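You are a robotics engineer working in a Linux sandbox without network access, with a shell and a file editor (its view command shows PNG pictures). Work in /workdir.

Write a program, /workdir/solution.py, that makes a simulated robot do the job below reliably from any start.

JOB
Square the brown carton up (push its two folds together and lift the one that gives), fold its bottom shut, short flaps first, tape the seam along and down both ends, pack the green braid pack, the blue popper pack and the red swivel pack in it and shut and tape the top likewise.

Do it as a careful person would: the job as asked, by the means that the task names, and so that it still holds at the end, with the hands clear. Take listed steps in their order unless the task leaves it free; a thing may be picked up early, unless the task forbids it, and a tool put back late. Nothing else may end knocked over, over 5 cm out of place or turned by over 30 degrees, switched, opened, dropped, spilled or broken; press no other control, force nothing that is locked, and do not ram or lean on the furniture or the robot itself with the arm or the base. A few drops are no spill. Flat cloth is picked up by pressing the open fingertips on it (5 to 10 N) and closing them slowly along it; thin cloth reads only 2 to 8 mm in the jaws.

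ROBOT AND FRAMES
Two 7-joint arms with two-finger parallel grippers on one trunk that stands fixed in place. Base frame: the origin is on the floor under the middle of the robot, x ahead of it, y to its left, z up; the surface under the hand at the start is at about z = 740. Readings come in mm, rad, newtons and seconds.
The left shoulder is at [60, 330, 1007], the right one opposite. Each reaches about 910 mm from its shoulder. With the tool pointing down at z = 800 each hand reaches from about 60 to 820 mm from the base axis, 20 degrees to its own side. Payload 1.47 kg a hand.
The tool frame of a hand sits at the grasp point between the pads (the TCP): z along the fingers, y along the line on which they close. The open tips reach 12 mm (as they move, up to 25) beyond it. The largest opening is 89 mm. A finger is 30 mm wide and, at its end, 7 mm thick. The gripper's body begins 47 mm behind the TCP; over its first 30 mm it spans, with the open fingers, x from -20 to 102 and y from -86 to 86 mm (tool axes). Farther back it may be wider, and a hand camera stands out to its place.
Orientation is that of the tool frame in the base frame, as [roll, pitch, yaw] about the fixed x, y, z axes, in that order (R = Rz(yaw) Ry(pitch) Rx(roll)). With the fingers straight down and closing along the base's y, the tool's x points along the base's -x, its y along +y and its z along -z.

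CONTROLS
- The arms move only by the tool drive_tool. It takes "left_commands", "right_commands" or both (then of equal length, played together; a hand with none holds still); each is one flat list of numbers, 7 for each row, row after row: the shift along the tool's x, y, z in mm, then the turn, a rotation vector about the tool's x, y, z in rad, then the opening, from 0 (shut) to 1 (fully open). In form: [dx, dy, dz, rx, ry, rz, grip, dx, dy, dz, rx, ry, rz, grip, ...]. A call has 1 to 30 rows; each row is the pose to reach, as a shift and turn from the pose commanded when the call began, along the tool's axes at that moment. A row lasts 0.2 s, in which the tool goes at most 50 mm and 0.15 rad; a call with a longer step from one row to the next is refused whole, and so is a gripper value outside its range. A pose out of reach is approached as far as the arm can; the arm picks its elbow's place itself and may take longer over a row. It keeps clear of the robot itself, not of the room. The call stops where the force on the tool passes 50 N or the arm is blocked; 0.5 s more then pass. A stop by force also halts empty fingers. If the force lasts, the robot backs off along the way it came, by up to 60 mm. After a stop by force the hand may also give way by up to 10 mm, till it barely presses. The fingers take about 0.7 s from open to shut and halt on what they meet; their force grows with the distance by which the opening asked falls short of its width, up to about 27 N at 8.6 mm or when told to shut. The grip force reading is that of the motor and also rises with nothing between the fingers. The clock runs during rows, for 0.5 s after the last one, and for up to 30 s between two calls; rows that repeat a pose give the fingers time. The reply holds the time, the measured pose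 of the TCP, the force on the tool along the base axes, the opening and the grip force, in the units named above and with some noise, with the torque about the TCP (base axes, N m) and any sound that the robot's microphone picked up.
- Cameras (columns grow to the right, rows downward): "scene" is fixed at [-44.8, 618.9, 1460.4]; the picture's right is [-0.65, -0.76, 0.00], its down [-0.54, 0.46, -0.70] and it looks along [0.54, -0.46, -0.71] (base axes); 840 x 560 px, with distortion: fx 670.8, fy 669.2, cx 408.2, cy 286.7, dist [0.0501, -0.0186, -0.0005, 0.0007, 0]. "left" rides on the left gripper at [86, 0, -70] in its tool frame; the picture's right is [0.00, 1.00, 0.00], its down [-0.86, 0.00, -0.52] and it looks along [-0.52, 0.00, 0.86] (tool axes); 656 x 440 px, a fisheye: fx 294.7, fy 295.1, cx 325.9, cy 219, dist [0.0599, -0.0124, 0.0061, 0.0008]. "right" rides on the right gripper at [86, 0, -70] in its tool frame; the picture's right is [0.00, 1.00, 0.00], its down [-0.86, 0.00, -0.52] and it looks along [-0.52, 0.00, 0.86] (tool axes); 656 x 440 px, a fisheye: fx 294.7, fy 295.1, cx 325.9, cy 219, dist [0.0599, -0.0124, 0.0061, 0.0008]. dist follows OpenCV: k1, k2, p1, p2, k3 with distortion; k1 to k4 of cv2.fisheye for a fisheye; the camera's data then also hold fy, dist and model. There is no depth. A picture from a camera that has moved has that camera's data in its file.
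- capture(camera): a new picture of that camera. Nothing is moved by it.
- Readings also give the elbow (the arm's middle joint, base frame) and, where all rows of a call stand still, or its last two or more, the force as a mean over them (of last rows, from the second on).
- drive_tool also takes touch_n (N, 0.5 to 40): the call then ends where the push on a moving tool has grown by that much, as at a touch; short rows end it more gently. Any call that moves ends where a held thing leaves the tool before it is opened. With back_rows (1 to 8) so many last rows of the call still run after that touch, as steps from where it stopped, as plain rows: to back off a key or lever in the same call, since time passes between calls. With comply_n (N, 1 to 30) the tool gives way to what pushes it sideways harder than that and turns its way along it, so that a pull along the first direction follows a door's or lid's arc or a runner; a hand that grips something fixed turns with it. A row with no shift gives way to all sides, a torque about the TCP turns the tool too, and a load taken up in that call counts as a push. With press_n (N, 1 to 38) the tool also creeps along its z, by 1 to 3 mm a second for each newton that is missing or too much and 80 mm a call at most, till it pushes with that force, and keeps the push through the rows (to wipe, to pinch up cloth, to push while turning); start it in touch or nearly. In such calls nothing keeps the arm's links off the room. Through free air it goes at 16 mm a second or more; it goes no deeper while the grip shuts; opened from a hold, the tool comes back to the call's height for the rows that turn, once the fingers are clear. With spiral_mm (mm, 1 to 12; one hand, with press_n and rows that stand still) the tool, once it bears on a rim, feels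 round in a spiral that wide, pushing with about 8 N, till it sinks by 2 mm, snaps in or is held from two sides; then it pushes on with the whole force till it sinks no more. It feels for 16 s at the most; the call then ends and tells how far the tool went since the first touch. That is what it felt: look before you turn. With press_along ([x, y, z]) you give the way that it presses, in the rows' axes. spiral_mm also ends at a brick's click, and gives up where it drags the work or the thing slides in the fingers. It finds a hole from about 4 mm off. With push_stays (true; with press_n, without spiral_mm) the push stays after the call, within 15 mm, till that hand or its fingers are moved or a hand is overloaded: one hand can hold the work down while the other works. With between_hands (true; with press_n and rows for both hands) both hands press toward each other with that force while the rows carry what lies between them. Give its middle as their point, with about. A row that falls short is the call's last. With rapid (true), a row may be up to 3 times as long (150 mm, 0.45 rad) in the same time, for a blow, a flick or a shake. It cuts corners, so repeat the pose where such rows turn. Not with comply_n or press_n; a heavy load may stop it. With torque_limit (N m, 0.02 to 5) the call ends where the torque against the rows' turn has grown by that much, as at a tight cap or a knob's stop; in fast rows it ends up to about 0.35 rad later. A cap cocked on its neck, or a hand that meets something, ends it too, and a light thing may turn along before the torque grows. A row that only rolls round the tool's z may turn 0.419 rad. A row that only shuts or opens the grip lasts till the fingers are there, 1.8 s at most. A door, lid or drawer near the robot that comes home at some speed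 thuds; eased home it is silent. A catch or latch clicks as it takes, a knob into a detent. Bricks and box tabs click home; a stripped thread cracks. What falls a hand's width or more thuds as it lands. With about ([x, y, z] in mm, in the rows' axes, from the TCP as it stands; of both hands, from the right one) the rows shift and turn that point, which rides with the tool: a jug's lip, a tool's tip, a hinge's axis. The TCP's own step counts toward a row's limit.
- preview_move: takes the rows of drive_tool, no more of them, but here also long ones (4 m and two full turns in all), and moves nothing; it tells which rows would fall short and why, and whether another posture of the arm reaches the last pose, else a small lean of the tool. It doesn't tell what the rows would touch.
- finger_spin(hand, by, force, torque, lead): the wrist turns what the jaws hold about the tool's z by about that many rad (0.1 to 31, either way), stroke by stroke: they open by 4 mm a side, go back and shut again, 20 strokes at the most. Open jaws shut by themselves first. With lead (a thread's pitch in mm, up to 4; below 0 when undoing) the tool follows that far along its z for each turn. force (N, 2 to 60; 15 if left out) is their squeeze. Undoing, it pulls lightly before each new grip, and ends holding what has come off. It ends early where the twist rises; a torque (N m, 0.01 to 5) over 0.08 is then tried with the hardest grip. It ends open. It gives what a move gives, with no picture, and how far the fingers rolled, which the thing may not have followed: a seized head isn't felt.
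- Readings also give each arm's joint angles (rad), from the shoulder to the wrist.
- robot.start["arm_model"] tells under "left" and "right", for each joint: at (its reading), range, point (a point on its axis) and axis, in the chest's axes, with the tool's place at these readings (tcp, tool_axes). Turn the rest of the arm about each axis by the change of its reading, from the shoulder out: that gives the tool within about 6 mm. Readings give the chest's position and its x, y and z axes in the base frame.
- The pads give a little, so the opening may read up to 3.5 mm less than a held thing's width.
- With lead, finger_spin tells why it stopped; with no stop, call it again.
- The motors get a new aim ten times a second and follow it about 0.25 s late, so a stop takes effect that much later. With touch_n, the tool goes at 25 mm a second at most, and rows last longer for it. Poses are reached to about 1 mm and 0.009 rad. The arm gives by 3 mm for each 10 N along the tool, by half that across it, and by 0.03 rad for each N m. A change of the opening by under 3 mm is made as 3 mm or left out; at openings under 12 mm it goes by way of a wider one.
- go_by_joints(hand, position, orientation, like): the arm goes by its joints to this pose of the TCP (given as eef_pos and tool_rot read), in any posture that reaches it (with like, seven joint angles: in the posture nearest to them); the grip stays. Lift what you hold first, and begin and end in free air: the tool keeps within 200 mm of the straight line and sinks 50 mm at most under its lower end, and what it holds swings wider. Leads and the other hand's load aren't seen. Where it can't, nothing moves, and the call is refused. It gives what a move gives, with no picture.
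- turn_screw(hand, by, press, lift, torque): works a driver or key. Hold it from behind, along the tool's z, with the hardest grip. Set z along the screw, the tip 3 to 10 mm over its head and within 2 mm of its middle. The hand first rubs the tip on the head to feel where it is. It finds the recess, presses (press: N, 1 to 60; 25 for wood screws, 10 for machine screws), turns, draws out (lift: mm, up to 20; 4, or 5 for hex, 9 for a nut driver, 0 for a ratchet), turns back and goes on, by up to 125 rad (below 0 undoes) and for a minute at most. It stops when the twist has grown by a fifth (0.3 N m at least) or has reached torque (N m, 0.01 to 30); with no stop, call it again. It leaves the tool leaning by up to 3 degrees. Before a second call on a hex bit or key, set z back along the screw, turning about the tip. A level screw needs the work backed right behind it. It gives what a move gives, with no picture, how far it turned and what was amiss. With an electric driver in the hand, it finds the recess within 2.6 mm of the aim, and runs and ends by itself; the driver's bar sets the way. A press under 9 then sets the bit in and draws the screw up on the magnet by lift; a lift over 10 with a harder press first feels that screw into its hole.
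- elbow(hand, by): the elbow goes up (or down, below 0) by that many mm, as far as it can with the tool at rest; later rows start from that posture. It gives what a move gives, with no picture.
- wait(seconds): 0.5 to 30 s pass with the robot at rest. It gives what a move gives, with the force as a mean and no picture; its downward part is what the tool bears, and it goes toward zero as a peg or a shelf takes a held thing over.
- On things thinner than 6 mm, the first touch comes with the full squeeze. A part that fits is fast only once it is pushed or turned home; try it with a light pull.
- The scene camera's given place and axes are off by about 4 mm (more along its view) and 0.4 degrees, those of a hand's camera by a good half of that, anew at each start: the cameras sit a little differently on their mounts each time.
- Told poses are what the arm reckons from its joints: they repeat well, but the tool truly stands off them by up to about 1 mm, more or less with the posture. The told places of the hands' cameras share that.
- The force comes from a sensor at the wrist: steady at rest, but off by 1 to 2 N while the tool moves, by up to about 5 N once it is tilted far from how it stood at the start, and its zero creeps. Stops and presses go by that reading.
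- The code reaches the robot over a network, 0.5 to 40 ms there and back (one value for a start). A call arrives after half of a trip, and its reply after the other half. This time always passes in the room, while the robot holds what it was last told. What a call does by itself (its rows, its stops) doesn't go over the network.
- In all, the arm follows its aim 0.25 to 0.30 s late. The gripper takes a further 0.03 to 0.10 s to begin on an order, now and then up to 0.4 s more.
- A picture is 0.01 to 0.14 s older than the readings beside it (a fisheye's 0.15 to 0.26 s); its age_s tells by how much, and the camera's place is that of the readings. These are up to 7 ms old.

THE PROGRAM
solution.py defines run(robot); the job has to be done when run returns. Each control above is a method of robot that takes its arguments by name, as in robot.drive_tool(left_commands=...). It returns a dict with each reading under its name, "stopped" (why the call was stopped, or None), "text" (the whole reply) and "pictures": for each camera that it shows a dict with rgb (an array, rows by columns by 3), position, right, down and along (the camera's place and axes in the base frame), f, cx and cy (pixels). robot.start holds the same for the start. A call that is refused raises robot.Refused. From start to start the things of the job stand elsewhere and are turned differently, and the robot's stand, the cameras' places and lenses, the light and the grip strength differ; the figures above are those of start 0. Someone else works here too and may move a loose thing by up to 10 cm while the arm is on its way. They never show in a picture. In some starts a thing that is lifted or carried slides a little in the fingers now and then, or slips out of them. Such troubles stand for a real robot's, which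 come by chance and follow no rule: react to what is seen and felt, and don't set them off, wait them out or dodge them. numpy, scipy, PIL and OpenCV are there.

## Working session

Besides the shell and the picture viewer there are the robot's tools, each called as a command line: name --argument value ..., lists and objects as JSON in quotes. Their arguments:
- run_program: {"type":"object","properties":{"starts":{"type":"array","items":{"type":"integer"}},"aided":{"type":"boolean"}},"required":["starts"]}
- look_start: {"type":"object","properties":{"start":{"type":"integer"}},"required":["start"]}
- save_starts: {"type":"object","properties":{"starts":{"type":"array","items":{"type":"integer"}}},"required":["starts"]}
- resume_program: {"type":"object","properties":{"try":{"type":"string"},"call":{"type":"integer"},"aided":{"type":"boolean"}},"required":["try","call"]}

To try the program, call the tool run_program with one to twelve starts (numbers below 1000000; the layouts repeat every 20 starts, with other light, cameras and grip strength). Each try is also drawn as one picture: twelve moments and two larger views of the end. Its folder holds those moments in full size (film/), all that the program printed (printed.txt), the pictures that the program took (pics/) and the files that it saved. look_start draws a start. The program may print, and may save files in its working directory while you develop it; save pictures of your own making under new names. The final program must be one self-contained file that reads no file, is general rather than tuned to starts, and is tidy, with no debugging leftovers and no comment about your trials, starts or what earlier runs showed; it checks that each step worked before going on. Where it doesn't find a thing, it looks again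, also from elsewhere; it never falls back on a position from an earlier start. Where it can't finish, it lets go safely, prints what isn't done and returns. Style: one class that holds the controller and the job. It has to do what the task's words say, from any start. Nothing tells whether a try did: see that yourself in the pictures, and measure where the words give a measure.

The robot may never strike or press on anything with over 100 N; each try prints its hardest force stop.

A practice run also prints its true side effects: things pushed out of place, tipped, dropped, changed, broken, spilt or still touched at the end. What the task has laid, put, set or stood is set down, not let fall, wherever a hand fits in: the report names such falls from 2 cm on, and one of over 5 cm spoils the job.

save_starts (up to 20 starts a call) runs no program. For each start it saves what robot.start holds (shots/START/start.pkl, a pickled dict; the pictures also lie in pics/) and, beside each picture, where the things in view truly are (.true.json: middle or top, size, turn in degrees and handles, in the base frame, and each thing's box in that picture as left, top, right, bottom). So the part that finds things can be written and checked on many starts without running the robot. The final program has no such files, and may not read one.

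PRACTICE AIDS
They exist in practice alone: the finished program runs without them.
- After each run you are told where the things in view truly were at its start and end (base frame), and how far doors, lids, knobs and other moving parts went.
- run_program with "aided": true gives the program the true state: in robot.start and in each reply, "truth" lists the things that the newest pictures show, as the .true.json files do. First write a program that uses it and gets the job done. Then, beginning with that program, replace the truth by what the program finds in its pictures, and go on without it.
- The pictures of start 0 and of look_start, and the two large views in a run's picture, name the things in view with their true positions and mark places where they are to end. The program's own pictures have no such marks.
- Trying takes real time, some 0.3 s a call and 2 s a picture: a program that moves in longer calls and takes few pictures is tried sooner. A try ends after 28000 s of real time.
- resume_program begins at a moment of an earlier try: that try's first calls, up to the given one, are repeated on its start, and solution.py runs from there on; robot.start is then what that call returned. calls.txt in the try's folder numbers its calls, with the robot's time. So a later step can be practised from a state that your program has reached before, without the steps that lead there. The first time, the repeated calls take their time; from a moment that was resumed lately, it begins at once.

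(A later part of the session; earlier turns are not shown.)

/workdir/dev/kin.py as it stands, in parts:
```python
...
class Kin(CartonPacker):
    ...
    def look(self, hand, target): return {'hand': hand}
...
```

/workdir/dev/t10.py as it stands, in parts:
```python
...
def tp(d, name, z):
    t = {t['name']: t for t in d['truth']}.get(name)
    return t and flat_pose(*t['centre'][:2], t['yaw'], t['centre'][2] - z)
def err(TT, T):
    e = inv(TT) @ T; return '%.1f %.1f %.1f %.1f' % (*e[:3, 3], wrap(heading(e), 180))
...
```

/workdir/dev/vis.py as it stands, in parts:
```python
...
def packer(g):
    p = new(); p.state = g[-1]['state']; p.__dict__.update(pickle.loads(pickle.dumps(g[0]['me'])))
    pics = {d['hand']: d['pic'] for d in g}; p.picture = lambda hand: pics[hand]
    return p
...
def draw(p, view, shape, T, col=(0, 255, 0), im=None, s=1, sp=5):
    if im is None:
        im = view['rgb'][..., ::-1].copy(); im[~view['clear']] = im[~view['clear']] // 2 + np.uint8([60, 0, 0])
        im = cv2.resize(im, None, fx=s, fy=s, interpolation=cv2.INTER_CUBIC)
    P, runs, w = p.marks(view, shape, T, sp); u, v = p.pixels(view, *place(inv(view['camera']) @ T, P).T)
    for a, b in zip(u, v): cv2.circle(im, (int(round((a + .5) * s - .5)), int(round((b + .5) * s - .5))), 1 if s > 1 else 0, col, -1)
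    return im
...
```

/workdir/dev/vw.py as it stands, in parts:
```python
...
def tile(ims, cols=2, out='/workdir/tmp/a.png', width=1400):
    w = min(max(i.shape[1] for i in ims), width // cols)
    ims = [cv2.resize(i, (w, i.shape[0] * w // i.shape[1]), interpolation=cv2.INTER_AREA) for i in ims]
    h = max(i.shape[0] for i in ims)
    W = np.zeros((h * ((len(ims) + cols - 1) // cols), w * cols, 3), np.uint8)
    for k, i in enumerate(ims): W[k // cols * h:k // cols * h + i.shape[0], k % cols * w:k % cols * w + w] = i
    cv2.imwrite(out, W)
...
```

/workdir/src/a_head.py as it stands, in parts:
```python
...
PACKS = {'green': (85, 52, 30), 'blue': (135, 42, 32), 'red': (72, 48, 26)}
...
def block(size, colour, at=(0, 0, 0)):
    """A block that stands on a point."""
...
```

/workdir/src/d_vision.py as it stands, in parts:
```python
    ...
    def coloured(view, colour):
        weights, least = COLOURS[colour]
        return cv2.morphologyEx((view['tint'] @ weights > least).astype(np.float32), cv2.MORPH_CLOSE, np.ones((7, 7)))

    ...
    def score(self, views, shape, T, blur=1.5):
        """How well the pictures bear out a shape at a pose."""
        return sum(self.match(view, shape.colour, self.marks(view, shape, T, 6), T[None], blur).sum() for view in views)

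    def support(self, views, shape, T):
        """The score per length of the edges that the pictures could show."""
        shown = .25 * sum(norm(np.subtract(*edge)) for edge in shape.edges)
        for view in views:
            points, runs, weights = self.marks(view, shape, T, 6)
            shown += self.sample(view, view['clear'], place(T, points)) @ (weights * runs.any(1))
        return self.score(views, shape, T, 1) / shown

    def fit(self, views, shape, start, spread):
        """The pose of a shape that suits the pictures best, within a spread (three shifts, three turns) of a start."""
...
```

View /workdir/tmp/a.png

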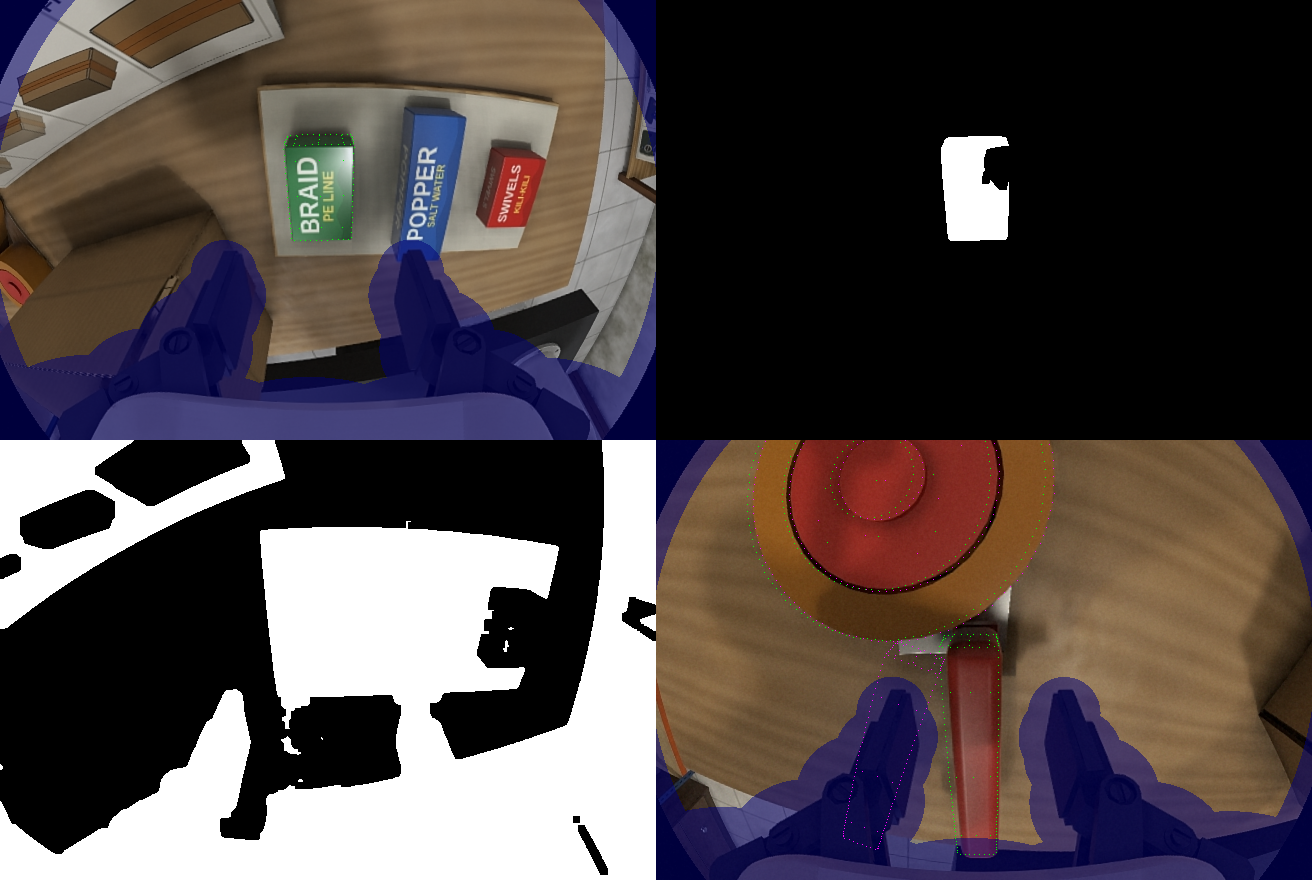

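```bash
cd /workdir/dev; cat > t11.py <<'EOF'
from t10 import *
NAMES = {'green': 'green braid pack', 'blue': 'blue popper pack', 'red': 'red swivel pack'}
ims = []
for run, k, c in (('40s0', 55, 'green'), ('40s0', 67, 'green'), ('40s0', 81, 'red')):
    d = vw.get(run, k); p = packer([d]); v = p.look('right', p.packs[c][:3, 3])
    TT = tp(d, NAMES[c], PACKS[c][2] / 2); sh = block(PACKS[c], c)
    print('true', p.score([v], sh, TT), p.support([v], sh, TT), 'known', err(TT, p.packs[c]), p.support([v], sh, p.packs[c]))
    for sp in ((110, 110, 0, 0, 0, 90), (12, 12, 0, 0, 0, 6)):
        T = p.fit([v], sh, p.packs[c], sp); print(err(TT, T), p.score([v], sh, T), p.support([v], sh, T))
    ims.append(draw(p, v, sh, TT, s=1, sp=2))
    ims.append(np.dstack([p.coloured(v, c) * 255] * 3).astype(np.uint8))
vw.tile(ims)
EOF
OMP_NUM_THREADS=1 python3 t11.py
```

```text
true 73.13336505169256 0.1684100671994647 known -1.1 -0.2 0.0 -0.0 0.20122430844825526
-1.4 -0.5 0.0 -0.1 84.76544817731293 0.20562509138041346
-1.4 -0.5 0.0 -0.1 84.3196500917284 0.20450776825408767
true 79.79239966875514 0.18547256657318079 known -0.6 -0.5 0.0 -0.3 0.20498623884959954
-0.8 -0.6 0.0 0.0 86.22628436821093 0.2074866344446518
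-0.7 -0.6 0.0 -0.3 85.17179387364415 0.20419829645783436
true 56.45723580813996 0.1435383026499285 known -0.8 -1.0 0.0 0.1 0.19293407061607762
-0.9 -1.4 0.0 -0.1 72.80736100329938 0.19927906564312825
-1.2 -1.3 0.0 -0.1 72.18720092444235 0.19802334517582115
```

View /workdir/tmp/a.png

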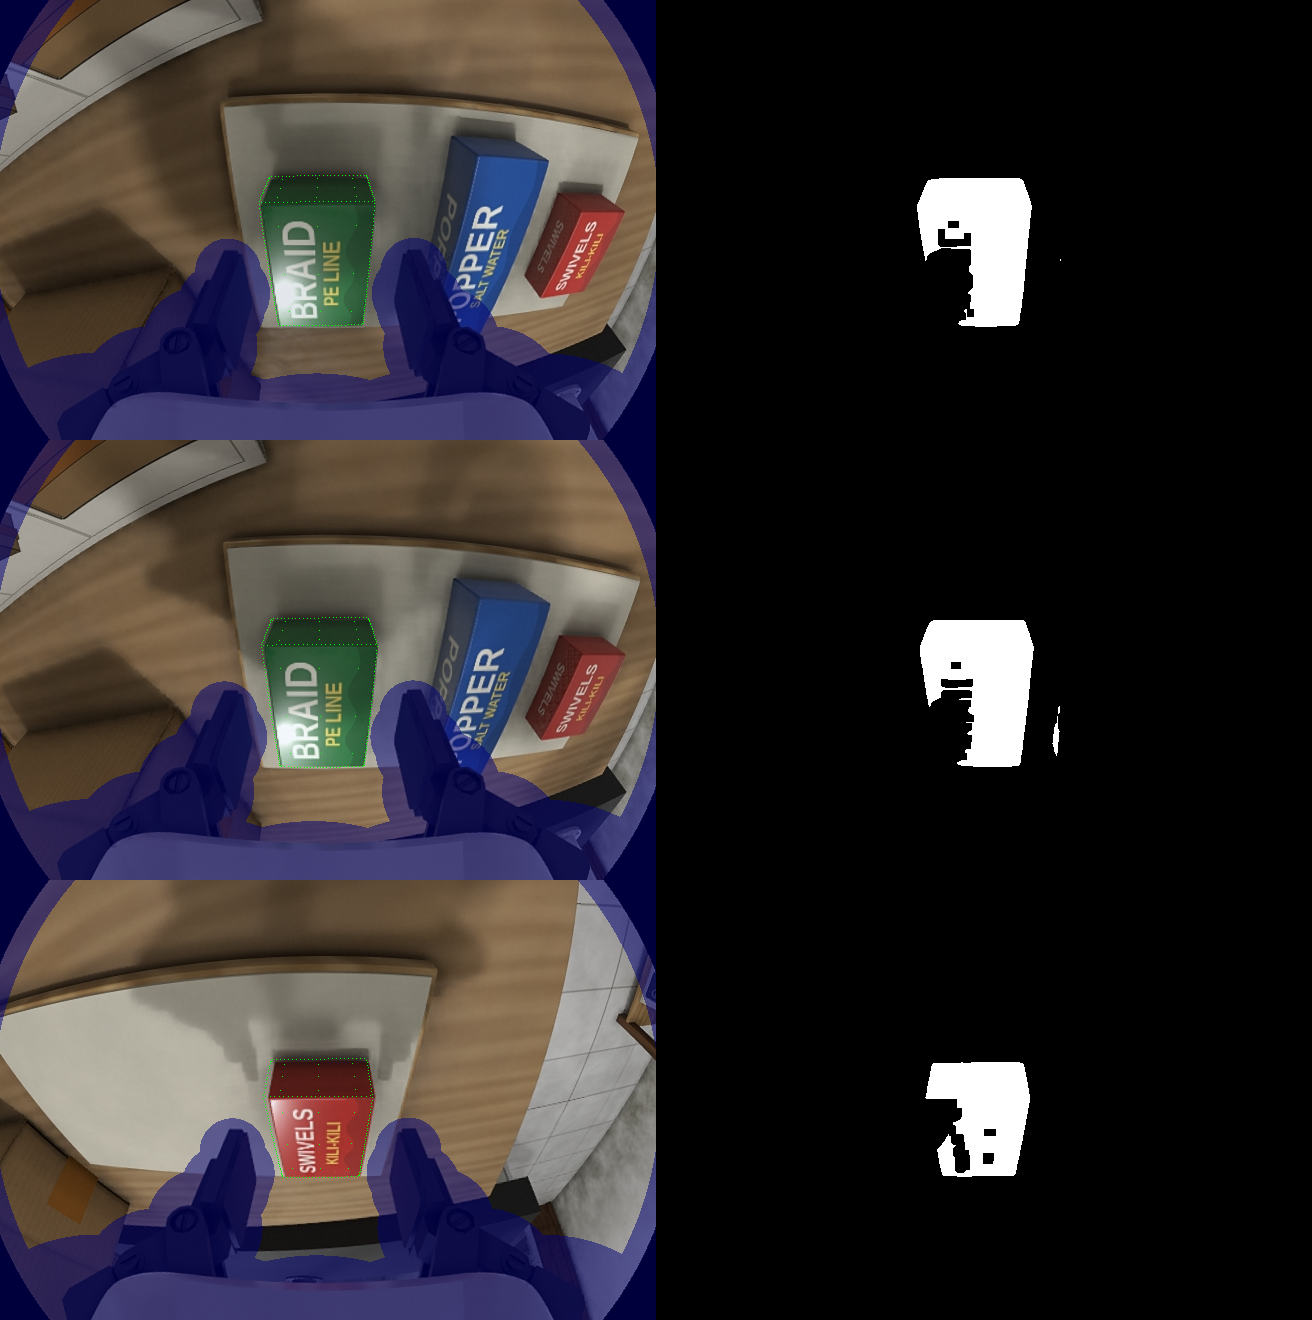

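```bash
cd /workdir/runs; sed -i 's/hardest press of base, trunk or arm so far: [0-9]* N//' 040_*/log.txt; grep -v "route" 040_start11/log.txt | sed -n '8,95p' | cut -c1-175; tail -n 8 040_start0/log.txt | cut -c1-250
```

```text
   preview left hand would fall short: row 1 (row 1: the arm would meet the robot's body; short by 34.0 mm and 0.82 rad; another po
30 34s dr travel/travel:337 L[399, 418, 1122] f[1.0, -0.5, 0.5] o89  
33 39s dr travel/travel:337 L[459, 349, 1158] f[-0.2, 0.5, 1.2] o89  
   SWINGFAIL left [-57, -64, 32, 136, 34, 70, 2]
43 50s dr travel/travel:337 L[363, 360, 1139] f[0.3, 0.2, 2.5] o89  
51 57s dr travel/travel:337 L[447, 301, 1194] f[0.1, 0.6, 1.3] o89  
   mount [-1.46, 1.59, 0.7, 0.16, 0.09, -0.22] [2.68, 2.8, 0.28, 0.22, 0.08, 0.07]
   seek carton 0 [579, 248, 740] 4 sup 0.218 err 2.8 0.1 0.0 0.0
   seek tape gun 0 [580, 575, 769] -0 sup 0.182 err 1.0 -1.0 0.0 -0.2
   seek board 0 [603, -110, 740] -8 sup 0.233 err 1.0 1.0 0.0 -0.2
   seek green pack 0 [615, -21, 754] -7 sup 0.181 err -0.2 0.2 0.0 0.8
   seek blue pack 0 [604, -110, 754] -7 sup 0.217 err 1.4 0.6 0.0 0.8
   seek red pack 0 [590, -199, 754] -7 sup 0.239 err 1.0 1.0 0.0 1.1
   spot [498. 208.] back [729. 248.]
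== 1 squaring the carton call 52
54 69s dr travel/travel:337 L[578, 250, 938] f[-0.5, 0.5, 0.1] o89  
   box [576, 250] 4.4 w2  sup 0.171 err 0.1 2.7 0.0 0.4 
57 73s dr make_room/drag:407 L[575, 252, 778] f[-0.3, 0.1, 0.4] o89  
58 75s dr drag/push:300 L[575, 252, 766] f[-0.7, 0.6, 0.4] o89  stopped in row 7 (left hand): touch
59 76s dr drag/push:307 L[575, 251, 765] f[-4.2, -0.1, 8.0] o89  
60 77s dr drag/push:307 L[576, 251, 765] f[-5.1, 0.4, 8.9] o89 <w2 0,0,0,0 [571, 332, 742] 4/0> 
61 79s dr make_room/drag:410 L[575, 281, 765] f[0.6, -3.0, 6.2] o89 <w2 0,0,0,0 [570, 359, 742] 4/0> 
62 82s dr make_room/drag:411 L[573, 282, 936] f[-0.6, 0.7, -0.1] o89  
   MOVED box [ 2. 27.] 0
   box [576, 277] 4.4 w2  sup 0.175 err 0.0 2.6 0.0 0.4 
66 86s dr travel/travel:337 L[576, 277, 937] f[-1.0, 0.3, 0.3] o89  
   box [576, 277] 4.4 w2  sup 0.175 err 0.1 2.7 0.0 0.4 
69 90s dr make_room/drag:407 L[576, 277, 777] f[-0.6, -0.1, -0.1] o89  
70 92s dr drag/push:300 L[577, 277, 766] f[-0.2, 1.1, 0.3] o89  stopped in row 7 (left hand): touch
71 93s dr drag/push:307 L[577, 276, 765] f[-4.0, 1.2, 9.0] o89  
72 95s dr make_room/drag:410 L[580, 259, 764] f[-0.5, 3.4, 5.9] o90 <w2 0,0,0,0 [572, 345, 742] 5/0> 
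73 97s dr make_room/drag:411 L[577, 256, 936] f[-0.2, 0.3, 0.0] o89 <w2 0,0,0,0 [572, 344, 742] 5/0> 
   MOVED box [  1. -15.] 0
   box [578, 262] 4.8 w2  sup 0.168 err -1.3 2.5 0.0 -0.2 
77 100s dr travel/travel:337 L[578, 262, 938] f[-0.5, -0.1, -0.5] o89  
   box [578, 261] 4.8 w2  sup 0.172 err -1.5 2.1 0.0 -0.2 
80 105s dr make_room/drag:407 L[578, 261, 778] f[-0.6, 0.1, 0.0] o89  
81 107s dr drag/push:300 L[578, 261, 766] f[-1.0, 0.8, 0.3] o89  stopped in row 7 (left hand): touch
82 108s dr drag/push:307 L[579, 260, 765] f[-4.9, 1.2, 8.8] o89  
83 109s dr make_room/drag:410 L[579, 273, 765] f[-0.3, -3.3, 7.0] o89 <w2 0,0,0,0 [573, 354, 742] 5/0> 
84 112s dr make_room/drag:411 L[577, 276, 937] f[0.1, 0.0, 0.1] o89 <w2 0,0,0,0 [572, 354, 742] 5/0> 
   MOVED box [ 2. 10.] 0
   box [579, 271] 4.4 w2  sup 0.173 err -0.6 1.9 0.0 -0.6 
FAILED squaring the carton no room beside the flat carton
87 116s wa recover/back_off:416 L[577, 276, 937] f[-0.5, 0.5, 0.0] o89 R[446, -151, 1194] f[0.0, -0.2, 0.4] o89  
88 118s dr recover/back_off:424 L[577, 276, 961] f[-0.3, 0.7, -0.6] o89 R[446, -151, 1194] f[-0.5, -0.3, 0.2] o89  
89 120s dr recover/back_off:424 L[576, 277, 1080] f[-0.6, 0.2, -0.6] o89 R[446, -151, 1194] f[-0.2, -0.4, 0.3] o89  
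90 120s dr recover/survey:732 R[446, -151, 1194] f[-0.3, -0.3, 0.2] o89  
92 122s dr travel/travel:337 R[411, -210, 1139] f[-0.5, -0.3, 0.5] o89  
95 124s dr travel/travel:337 R[447, -199, 1195] f[-0.4, -0.3, 0.4] o89  
97 125s dr recover/survey:732 L[577, 277, 1121] f[-0.8, 0.9, -0.3] o89  
99 127s dr travel/travel:337 L[411, 360, 1139] f[0.4, 0.9, 2.2] o89  
102 129s dr travel/travel:337 L[446, 348, 1195] f[-0.4, 0.2, 0.7] o89  
   seek carton 0 [581, 270, 740] 5 sup 0.229 err 1.8 0.5 0.0 -0.5
   seek tape gun 0 [579, 574, 769] -0 sup 0.194 err 0.2 -1.5 0.0 -0.1
   seek board 0 [602, -110, 740] -8 sup 0.249 err 0.3 1.4 0.0 -0.0
   seek green pack 0 [614, -21, 754] -8 sup 0.187 err -0.7 0.2 0.0 -0.4
   seek blue pack 0 [603, -109, 754] -8 sup 0.209 err 1.1 1.2 0.0 0.2
   seek red pack 0 [590, -199, 754] -7 sup 0.247 err 0.7 1.3 0.0 0.5
   spot [498. 208.] back [729. 248.]
105 146s dr travel/travel:337 L[581, 271, 939] f[-0.6, 0.3, -0.4] o89  
   box [579, 271] 4.2 w2  sup 0.173 err -0.4 1.9 0.0 -0.8 
108 151s dr make_room/drag:407 L[579, 272, 778] f[-0.7, 0.2, -0.4] o89  
109 153s dr drag/push:300 L[579, 272, 766] f[-0.5, 0.7, -0.1] o89  stopped in row 7 (left hand): touch
110 154s dr drag/push:307 L[580, 271, 765] f[-4.6, 1.0, 8.6] o89 <w2 0,0,0,0 [573, 354, 742] 5/0> 
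111 155s dr make_room/drag:410 L[582, 266, 765] f[-1.4, 3.5, 6.5] o90 <w2 0,0,0,0 [574, 350, 742] 5/0> 
112 158s dr make_room/drag:411 L[580, 263, 936] f[-0.1, 0.6, -0.2] o89  
   box [581, 267] 4.7 w2  sup 0.170 err -0.3 2.1 0.0 -0.3 
115 162s dr raise_walls/set_grip:290 L[580, 263, 935] f[-0.2, 0.6, -0.3] o0 R[446, -198, 1195] f[-0.6, -0.5, 0.3] o0  
117 165s dr travel/travel:337 R[598, 47, 937] f[-0.1, 0.3, -0.3] o0  
119 168s dr travel/travel:337 L[564, 492, 937] f[-0.2, 0.0, -0.5] o0  
   box [582, 266] 5.3 w2  sup 0.161 err 0.6 0.6 0.0 0.3 
122 173s dr square/raise_walls:910 L[562, 492, 805] f[-0.4, 0.3, -0.4] o0 R[602, 46, 804] f[0.1, -0.1, 0.4] o0  
123 175s dr square/raise_walls:912 L[562, 491, 769] f[-0.3, 0.5, -0.5] o0 R[602, 46, 768] f[0.1, 0.0, 0.5] o0  
124 176s dr square/raise_walls:914 L[562, 491, 768] f[-0.3, 0.1, -0.5] o0 R[602, 46, 768] f[0.2, -0.2, 0.3] o0  
125 177s dr square/raise_walls:916 L[563, 480, 768] f[-1.5, 8.2, 0.0] o0 R[603, 54, 767] f[0.5, -7.0, 1.8] o0 <w2 0,0,0,0 [574, 355, 742] 5/0> 
126 178s dr square/raise_walls:916 L[562, 479, 768] f[-1.5, 11.7, -1.7] o0 R[604, 54, 777] f[1.0, -10.7, -0.2] o0 <w2 0,0,0,0 [574, 355, 744] 5/1> 
127 180s dr square/raise_walls:916 L[562, 479, 768] f[-1.6, 16.0, -2.3] o0 R[606, 56, 788] f[1.4, -15.5, 0.4] o0 <w2 0,0,0,0 [574, 355, 748] 6/3> 
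128 181s dr square/raise_walls:916 L[562, 478, 768] f[-1.7, 15.7, -2.0] o0 R[605, 55, 802] f[1.1, -14.6, 0.9] o0 <w2 0,0,0,0 [574, 354, 752] 6/5> 
129 182s dr square/raise_walls:916 L[562, 474, 768] f[-2.1, 15.6, -2.3] o0 R[606, 55, 830] f[1.2, -14.1, 2.0] o0 <w2 0,0,0,0 [574, 351, 760] 6/9> 
130 184s dr square/raise_walls:916 L[565, 463, 768] f[-0.9, 8.8, -2.2] o0 R[603, 64, 858] f[0.2, -8.2, 3.7] o0 <w35 0,0,0,0 [576, 335, 742] 5/0> 
131 186s dr square/raise_walls:916 L[567, 444, 768] f[-1.2, 7.7, -1.9] o0 R[603, 69, 890] f[-0.6, -6.8, 4.7] o0 <w51 0,0,0,0 [578, 310, 743] 5/1> 
132 187s dr square/raise_walls:916 L[569, 418, 766] f[-0.7, 6.7, -2.5] o0 R[601, 77, 914] f[-0.1, -5.3, 6.9] o0 <w67 0,0,0,0 [581, 280, 745] 5/1> 
133 189s dr square/raise_walls:916 L[571, 395, 764] f[0.2, 5.3, -2.8] o0 R[599, 96, 928] f[0.6, -3.0, 7.3] o0 <w84 0,0,0,0 [583, 253, 746] 5/2> 
134 190s dr square/raise_walls:916 L[572, 385, 763] f[0.2, 4.4, -2.8] o0 R[597, 116, 929] f[0.2, -1.7, 7.8] o0 <w94 0,0,0,0 [584, 241, 745] 5/2> 
135 193s dr square/raise_walls:922 L[569, 408, 1000] f[-0.5, 0.1, -0.9] o0 R[597, 116, 929] f[0.1, -1.0, 7.7] o0 <w93 0,0,0,0 [583, 241, 742] 5/0> 
137 194s dr travel/travel:337 L[582, 269, 1002] f[-0.1, 0.1, -0.5] o0 R[597, 116, 929] f[0.8, -0.7, 7.5] o0  
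138 195s dr square/set_creases:932 L[582, 269, 954] f[-0.5, 0.0, 0.0] o0 R[597, 116, 929] f[0.5, -1.0, 7.5] o0  
   room 975
533 833s dr take_pack/grasp:379 R[520, -208, 815] f[-0.3, -0.2, -0.4] o61  
534 835s dr take_pack/grasp:380 R[519, -208, 786] f[-0.1, -0.2, -0.3] o61  
535 836s dr grasp/set_grip:290 R[519, -208, 786] f[0.3, 0.1, -0.4] o48  
536 837s dr pack/take_pack:1324 R[520, -208, 806] f[0.0, 0.2, -1.3] o48  
537 839s dr pack/take_pack:1325 R[520, -208, 1006] f[0.1, -0.2, -2.1] o48  
539 841s dr travel/travel:337 R[499, -53, 1006] f[0.0, 0.1, -0.7] o42  heard: thud |  | stopped in row 5 (right hand): the held thing left the tool; the commanded pose is now the measured one
FAILED packing the red pack a move was stopped: stopped in row 5 (right hand): the held thing left the tool; the commanded pose is now the measured one
```

```bash
cd /workdir/runs; grep -v "route" 040_start11/log.txt | sed -n '96,150p' | cut -c1-175; for r in 040_start10 040_start0 040_start12; do grep -A9 "raise_walls:916" $r/log.txt | head -n 11 | cut -c1-175; done; cat 040_start0/printed.txt | tail -n 20 | cut -c1-300
```

```text
139 197s dr set_creases/push:300 L[582, 269, 941] f[0.2, 0.7, -0.4] o0 <w75 0,0,0,0 [579, 291, 742] 5/0> stopped in row 7 (left hand): touch
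140 199s dr set_creases/push:307 L[582, 269, 939] f[-0.2, 0.2, -0.5] o0 <w34 0,0,0,0 [577, 313, 742] 5/0> 
141 200s dr set_creases/push:307 L[582, 269, 935] f[-0.3, 0.7, -0.3] o0  
142 202s dr set_creases/push:307 L[582, 269, 932] f[-0.2, 1.0, -0.5] o0  
143 203s dr set_creases/push:307 L[582, 269, 929] f[-0.4, 0.5, -0.7] o0  
144 204s dr set_creases/push:307 L[582, 269, 926] f[-0.4, 0.9, -0.7] o0  
FAILED squaring the carton the upper wall was not felt
145 206s wa recover/back_off:416 L[582, 269, 926] f[-0.3, 1.0, -0.5] o0 R[597, 116, 930] f[-0.1, 0.0, 0.0] o0  
146 208s dr recover/back_off:424 L[582, 269, 950] f[-0.2, 0.5, -0.6] o0 R[597, 116, 952] f[-0.1, 0.1, 0.1] o0  
147 208s dr recover/back_off:424 L[582, 269, 966] f[-0.3, 0.6, -0.5] o0 R[596, 116, 955] f[0.2, -0.1, -0.1] o0  right hand out of reach, approached as far as the arm can: row 
148 209s dr recover/survey:732 R[594, 115, 966] f[0.1, -0.1, 0.1] o0  right hand out of reach, approached as far as the arm can: row 1 (row 1: the arm is stretched; short by 2
154 218s dr travel/travel:337 R[460, -210, 1141] f[-0.5, 0.0, -0.1] o88  
157 219s dr travel/travel:337 R[446, -248, 1197] f[-0.2, 0.1, -0.3] o88  
159 222s dr recover/survey:732 L[582, 269, 1120] f[0.3, 0.4, -0.6] o0  
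161 223s dr travel/travel:337 L[459, 360, 1141] f[0.1, 0.1, 1.0] o88  
164 225s dr travel/travel:337 L[446, 398, 1197] f[0.6, 0.9, 0.5] o88  
   seek carton 2 [586, 250, 740] 6 sup 0.166 VISBAD err 3.8 6.5 0.0 0.7
   seek tape gun 0 [580, 575, 769] 0 sup 0.198 err 0.7 -1.5 0.0 0.0
   seek board 0 [602, -110, 740] -8 sup 0.246 err 0.2 1.4 0.0 -0.1
   seek green pack 0 [614, -20, 754] -8 sup 0.205 err -0.6 0.7 0.0 0.3
   seek blue pack 0 [603, -109, 754] -8 sup 0.199 err 1.0 1.1 0.0 -0.1
   seek red pack 0 [590, -199, 754] -7 sup 0.237 err 0.7 1.5 0.0 0.9
   spot [498. 208.] back [729. 248.]
172 246s dr travel/travel:337 L[539, 446, 992] f[1.1, 0.0, -0.3] o88  
179 252s dr travel/travel:337 R[576, 48, 993] f[0.2, 0.0, 0.4] o88  
   watch [586, 245] 5.3 w32  sup 0.145 err 2.5 1.5 0.0 0.3 
182 257s dr raise_walls/set_grip:290 L[539, 446, 993] f[1.1, 0.0, -0.6] o0 R[576, 48, 993] f[0.7, 0.0, 0.1] o0  
184 260s dr travel/travel:337 R[605, 38, 1019] f[-0.1, 0.4, 0.2] o0  
186 263s dr travel/travel:337 L[566, 458, 936] f[-0.4, 0.4, -0.4] o0  
   box [580, 247] 4.0 w32  sup 0.134 VISBAD err -2.9 4.3 0.0 -1.0 
189 268s dr square/raise_walls:910 L[565, 462, 804] f[0.2, 0.7, -0.1] o0 R[594, 40, 886] f[0.3, 0.2, 0.8] o0  
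190 270s dr square/raise_walls:912 L[565, 461, 768] f[-0.2, 0.2, -0.3] o0 R[594, 39, 850] f[0.3, -0.4, 0.2] o0 <w32 0,0,0,0 [577, 316, 742] 5/0> 
191 271s dr square/raise_walls:914 L[565, 462, 767] f[-0.3, 0.6, -0.3] o0 R[594, 39, 849] f[0.1, -0.4, 0.0] o0 <w32 0,0,0,0 [577, 317, 742] 5/0> 
192 272s dr square/raise_walls:916 L[565, 452, 767] f[-1.9, 9.1, -0.1] o0 R[596, 53, 858] f[-0.1, -7.6, 4.0] o0 <w35 0,0,0,0 [577, 324, 742] 5/0> 
193 274s dr square/raise_walls:916 L[568, 433, 768] f[-0.1, 7.7, -1.2] o0 R[595, 58, 890] f[-0.3, -5.7, 5.6] o0 <w51 0,0,0,0 [579, 299, 743] 5/1> 
194 276s dr square/raise_walls:916 L[569, 408, 765] f[-0.2, 6.6, -1.3] o0 R[595, 66, 914] f[0.7, -4.6, 7.3] o0 <w67 0,0,0,0 [582, 269, 744] 6/1> 
195 277s dr square/raise_walls:916 L[570, 384, 763] f[0.2, 5.3, -1.9] o0 R[593, 85, 928] f[-0.6, -2.8, 8.4] o0 <w84 0,0,0,0 [584, 242, 745] 6/2> 
196 278s dr square/raise_walls:916 L[571, 373, 762] f[0.5, 3.7, -2.2] o0 R[590, 106, 930] f[0.4, -0.6, 7.4] o0 <w95 0,0,0,0 [585, 229, 745] 6/1> 
197 281s dr square/raise_walls:922 L[569, 397, 999] f[-0.3, 0.4, -0.2] o0 R[590, 106, 930] f[-0.2, -0.7, 7.1] o0 <w93 0,0,0,0 [584, 229, 742] 6/0> 
199 283s dr travel/travel:337 L[579, 256, 1001] f[-0.1, 1.0, -0.6] o0 R[590, 106, 930] f[-0.1, -0.5, 7.7] o0  
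200 284s dr square/set_creases:932 L[579, 257, 953] f[-0.2, 0.7, 0.0] o0 R[590, 106, 930] f[0.0, -0.7, 7.5] o0  
201 286s dr set_creases/push:300 L[579, 256, 942] f[0.0, 0.7, 0.8] o0 <w92 0,0,0,0 [584, 233, 742] 6/0> stopped in row 7 (left hand): touch
202 287s dr set_creases/push:307 L[579, 256, 941] f[-2.2, 0.8, 4.9] o0 <w92 0,0,0,0 [584, 234, 742] 6/0> 
203 288s dr square/set_creases:937 R[591, 97, 944] f[0.0, -0.1, -0.3] o0 <w91 0,0,0,0 [584, 234, 742] 6/0> 
204 289s dr square/set_creases:938 R[594, 37, 1024] f[-0.3, 0.0, 0.2] o0  
205 296s dr square/set_creases:939 L[571, 372, 893] f[0.0, 0.3, 0.5] o0 <w134 0,0,0,0 [585, 234, 742] 6/0> 
206 302s wa square/set_creases:940 L[571, 372, 893] f[-0.5, 0.5, 0.0] o0 R[594, 37, 1024] f[-0.1, -0.2, -0.1] o0  
207 309s dr square/set_creases:941 L[580, 251, 946] f[-0.5, 0.5, -0.6] o0 <w90 0,0,0,0 [585, 234, 742] 6/0> 
208 311s dr square/set_creases:942 L[580, 251, 1031] f[-0.2, 0.6, -0.7] o0  
210 315s dr travel/travel:337 L[539, 424, 1078] f[1.2, 0.0, -0.7] o88  
212 318s dr travel/travel:337 R[568, 26, 1078] f[0.1, -0.1, -0.1] o89  
   MOVED box [5. 7.] 2
   watch [586, 234] 5.5 w90  sup 0.171 err 0.6 -0.1 0.0 -0.5 
== 2 standing it bottom up call 214
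215 322s dr carry/set_grip:290 L[539, 424, 1077] f[0.8, -0.4, -0.5] o48 R[569, 26, 1078] f[0.6, -0.1, -0.6] o49  
37 54s dr square/raise_walls:916 L[540, 252, 769] f[2.8, 8.4, 2.4] o0 R[355, -134, 765] f[-5.7, -10.5, 4.3] o0 <w2 0,0,0,0 [484, 140, 743] -26/1> 
38 55s dr square/raise_walls:916 L[539, 253, 768] f[6.6, 13.6, -1.3] o0 R[355, -132, 775] f[-6.1, -13.8, -0.5] o0 <w2 0,0,0,0 [484, 141, 745] -26/1> 
39 56s dr square/raise_walls:916 L[539, 253, 768] f[8.5, 18.1, -1.7] o0 R[356, -130, 785] f[-8.4, -18.8, 1.0] o0 <w8 0,0,0,0 [484, 142, 742] -26/0> 
40 57s dr square/raise_walls:916 L[538, 251, 768] f[7.4, 16.2, -1.8] o0 R[356, -130, 801] f[-7.0, -15.8, 2.1] o0 <w13 0,0,0,0 [483, 139, 742] -26/0> 
41 59s dr square/raise_walls:916 L[536, 246, 768] f[6.9, 14.2, -1.5] o0 R[358, -128, 829] f[-6.2, -12.8, 3.4] o0 <w24 0,0,0,0 [480, 134, 742] -26/0> 
42 60s dr square/raise_walls:916 L[533, 238, 768] f[5.7, 11.8, -1.4] o0 R[360, -125, 856] f[-4.6, -10.7, 4.7] o0 <w34 0,0,0,0 [476, 124, 742] -26/0> 
43 62s dr square/raise_walls:916 L[525, 221, 768] f[5.0, 11.7, -1.7] o0 R[364, -120, 889] f[-4.1, -9.8, 9.0] o0 <w50 0,0,0,0 [466, 102, 743] -26/1> 
44 64s dr square/raise_walls:916 L[515, 200, 766] f[5.1, 11.2, -1.3] o0 R[368, -112, 914] f[-3.0, -7.0, 10.8] o0 <w66 0,0,0,0 [454, 76, 745] -26/1> 
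45 65s dr square/raise_walls:916 L[504, 177, 764] f[3.5, 8.2, -1.3] o0 R[377, -95, 928] f[-1.4, -3.5, 13.9] o0 <w83 0,0,0,0 [441, 49, 745] -26/2> 
46 67s dr square/raise_walls:916 L[498, 165, 763] f[2.0, 4.9, -1.6] o0 R[386, -76, 930] f[-0.1, -1.0, 13.2] o0 <w95 0,0,0,0 [434, 36, 745] -26/2> 
47 68s dr raise_walls/push:307 R[384, -77, 930] f[0.5, -1.4, 6.5] o0 <w96 0,0,0,0 [433, 35, 745] -26/2> 
61 77s dr square/raise_walls:916 L[521, 474, 769] f[1.5, 7.8, 0.8] o0 R[406, 62, 766] f[-2.6, -8.1, 1.7] o0 <w2 0,0,0,0 [488, 353, 743] -15/1> 
62 78s dr square/raise_walls:916 L[520, 475, 769] f[3.4, 13.7, -0.9] o0 R[407, 63, 775] f[-3.7, -13.8, -0.3] o0 <w2 0,0,0,0 [487, 354, 745] -15/1> 
63 79s dr square/raise_walls:916 L[520, 476, 769] f[5.2, 18.7, -1.7] o0 R[408, 64, 784] f[-4.9, -18.9, 0.3] o0 <w3 0,0,0,0 [487, 355, 748] -15/2> 
64 80s dr square/raise_walls:916 L[519, 473, 769] f[4.5, 17.0, -1.5] o0 R[408, 64, 800] f[-4.5, -16.3, 1.9] o0 <w14 0,0,0,0 [487, 352, 743] -15/0> 
65 82s dr square/raise_walls:916 L[518, 467, 768] f[3.6, 14.1, -1.4] o0 R[409, 68, 830] f[-4.4, -13.3, 3.5] o0 <w24 0,0,0,0 [485, 346, 742] -15/0> 
66 83s dr square/raise_walls:916 L[516, 460, 768] f[3.7, 12.7, -1.9] o0 R[410, 72, 856] f[-3.1, -11.2, 4.8] o0 <w34 0,0,0,0 [483, 336, 742] -15/0> 
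67 85s dr square/raise_walls:916 L[511, 442, 768] f[2.6, 11.1, -0.9] o0 R[412, 78, 889] f[-3.0, -9.6, 7.8] o0 <w50 0,0,0,0 [477, 312, 744] -15/1> 
68 87s dr square/raise_walls:916 L[505, 417, 767] f[2.5, 8.9, -1.2] o0 R[414, 86, 914] f[-1.6, -7.4, 10.5] o0 <w67 0,0,0,0 [469, 283, 745] -15/2> 
69 88s dr square/raise_walls:916 L[498, 395, 764] f[1.7, 7.3, -0.6] o0 R[419, 104, 928] f[-1.1, -3.7, 12.2] o0 <w83 0,0,0,0 [461, 257, 746] -15/2> 
70 89s dr square/raise_walls:916 L[495, 382, 764] f[1.7, 3.6, -0.9] o0 R[424, 124, 930] f[-0.3, -1.4, 11.3] o0 <w95 0,0,0,0 [457, 243, 746] -15/2> 
71 90s dr raise_walls/push:307 R[423, 123, 930] f[-0.2, -1.4, 7.2] o0 <w95 0,0,0,0 [457, 242, 746] -15/2> 
37 55s dr square/raise_walls:916 L[424, 343, 769] f[0.0, 12.9, 1.5] o0 R[398, -84, 765] f[-0.8, -11.3, 2.7] o0 <w2 0,0,0,0 [417, 218, 743] -4/0> 
38 56s dr square/raise_walls:916 L[423, 342, 768] f[1.0, 18.4, -1.1] o0 R[398, -85, 775] f[-0.9, -18.3, 0.3] o0 <w5 0,0,0,0 [417, 217, 742] -4/0> 
39 58s dr square/raise_walls:916 L[424, 342, 768] f[1.1, 25.0, -1.5] o0 R[399, -83, 786] f[-1.7, -24.2, 2.1] o0 <w9 0,0,0,0 [417, 217, 742] -4/0> 
40 59s dr square/raise_walls:916 L[423, 340, 768] f[1.3, 22.6, -1.9] o0 R[400, -82, 801] f[-0.7, -21.8, 2.8] o0 <w14 0,0,0,0 [417, 215, 742] -4/0> 
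41 60s dr square/raise_walls:916 L[423, 334, 768] f[1.8, 18.7, -0.8] o0 R[400, -79, 830] f[-0.9, -18.7, 5.8] o0 <w24 0,0,0,0 [417, 209, 742] -4/0> 
42 62s dr square/raise_walls:916 L[423, 327, 768] f[0.8, 15.9, -1.8] o0 R[401, -73, 856] f[0.1, -14.0, 6.7] o0 <w34 0,0,0,0 [417, 199, 742] -4/0> 
43 64s dr square/raise_walls:916 L[422, 308, 768] f[-0.3, 14.5, -1.6] o0 R[402, -68, 890] f[-0.7, -11.3, 10.3] o0 <w50 0,0,0,0 [416, 175, 743] -4/1> 
44 65s dr square/raise_walls:916 L[421, 284, 766] f[-1.4, 13.4, -1.7] o0 R[403, -59, 914] f[-0.4, -8.8, 13.3] o0 <w67 0,0,0,0 [415, 145, 745] -3/1> 
45 67s dr square/raise_walls:916 L[420, 260, 764] f[-1.6, 9.8, -1.9] o0 R[405, -39, 928] f[0.2, -4.6, 15.1] o0 <w84 0,0,0,0 [414, 118, 745] -3/2> 
46 68s dr square/raise_walls:916 L[418, 249, 764] f[-1.0, 7.8, -1.9] o0 R[406, -17, 930] f[0.4, -1.4, 15.1] o0 <w96 0,0,0,0 [412, 104, 745] -3/2> 
47 69s dr raise_walls/push:307 R[404, -20, 930] f[1.4, -1.0, 5.6] o0 <w96 0,0,0,0 [411, 101, 745] -3/2> 
FAILED taping the bottom call 302 a move was stopped: stopped (left hand): the held thing left the tool; the commanded pose 
FAILED packing the green pack call 402 the green pack is not found
moved green 304
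FAILED packing the green pack call 441 the green pack is not found
FAILED packing the red pack call 539 a move was stopped: stopped in row 5 (right hand): the held thing left the tool; the comma
STOPPED
```

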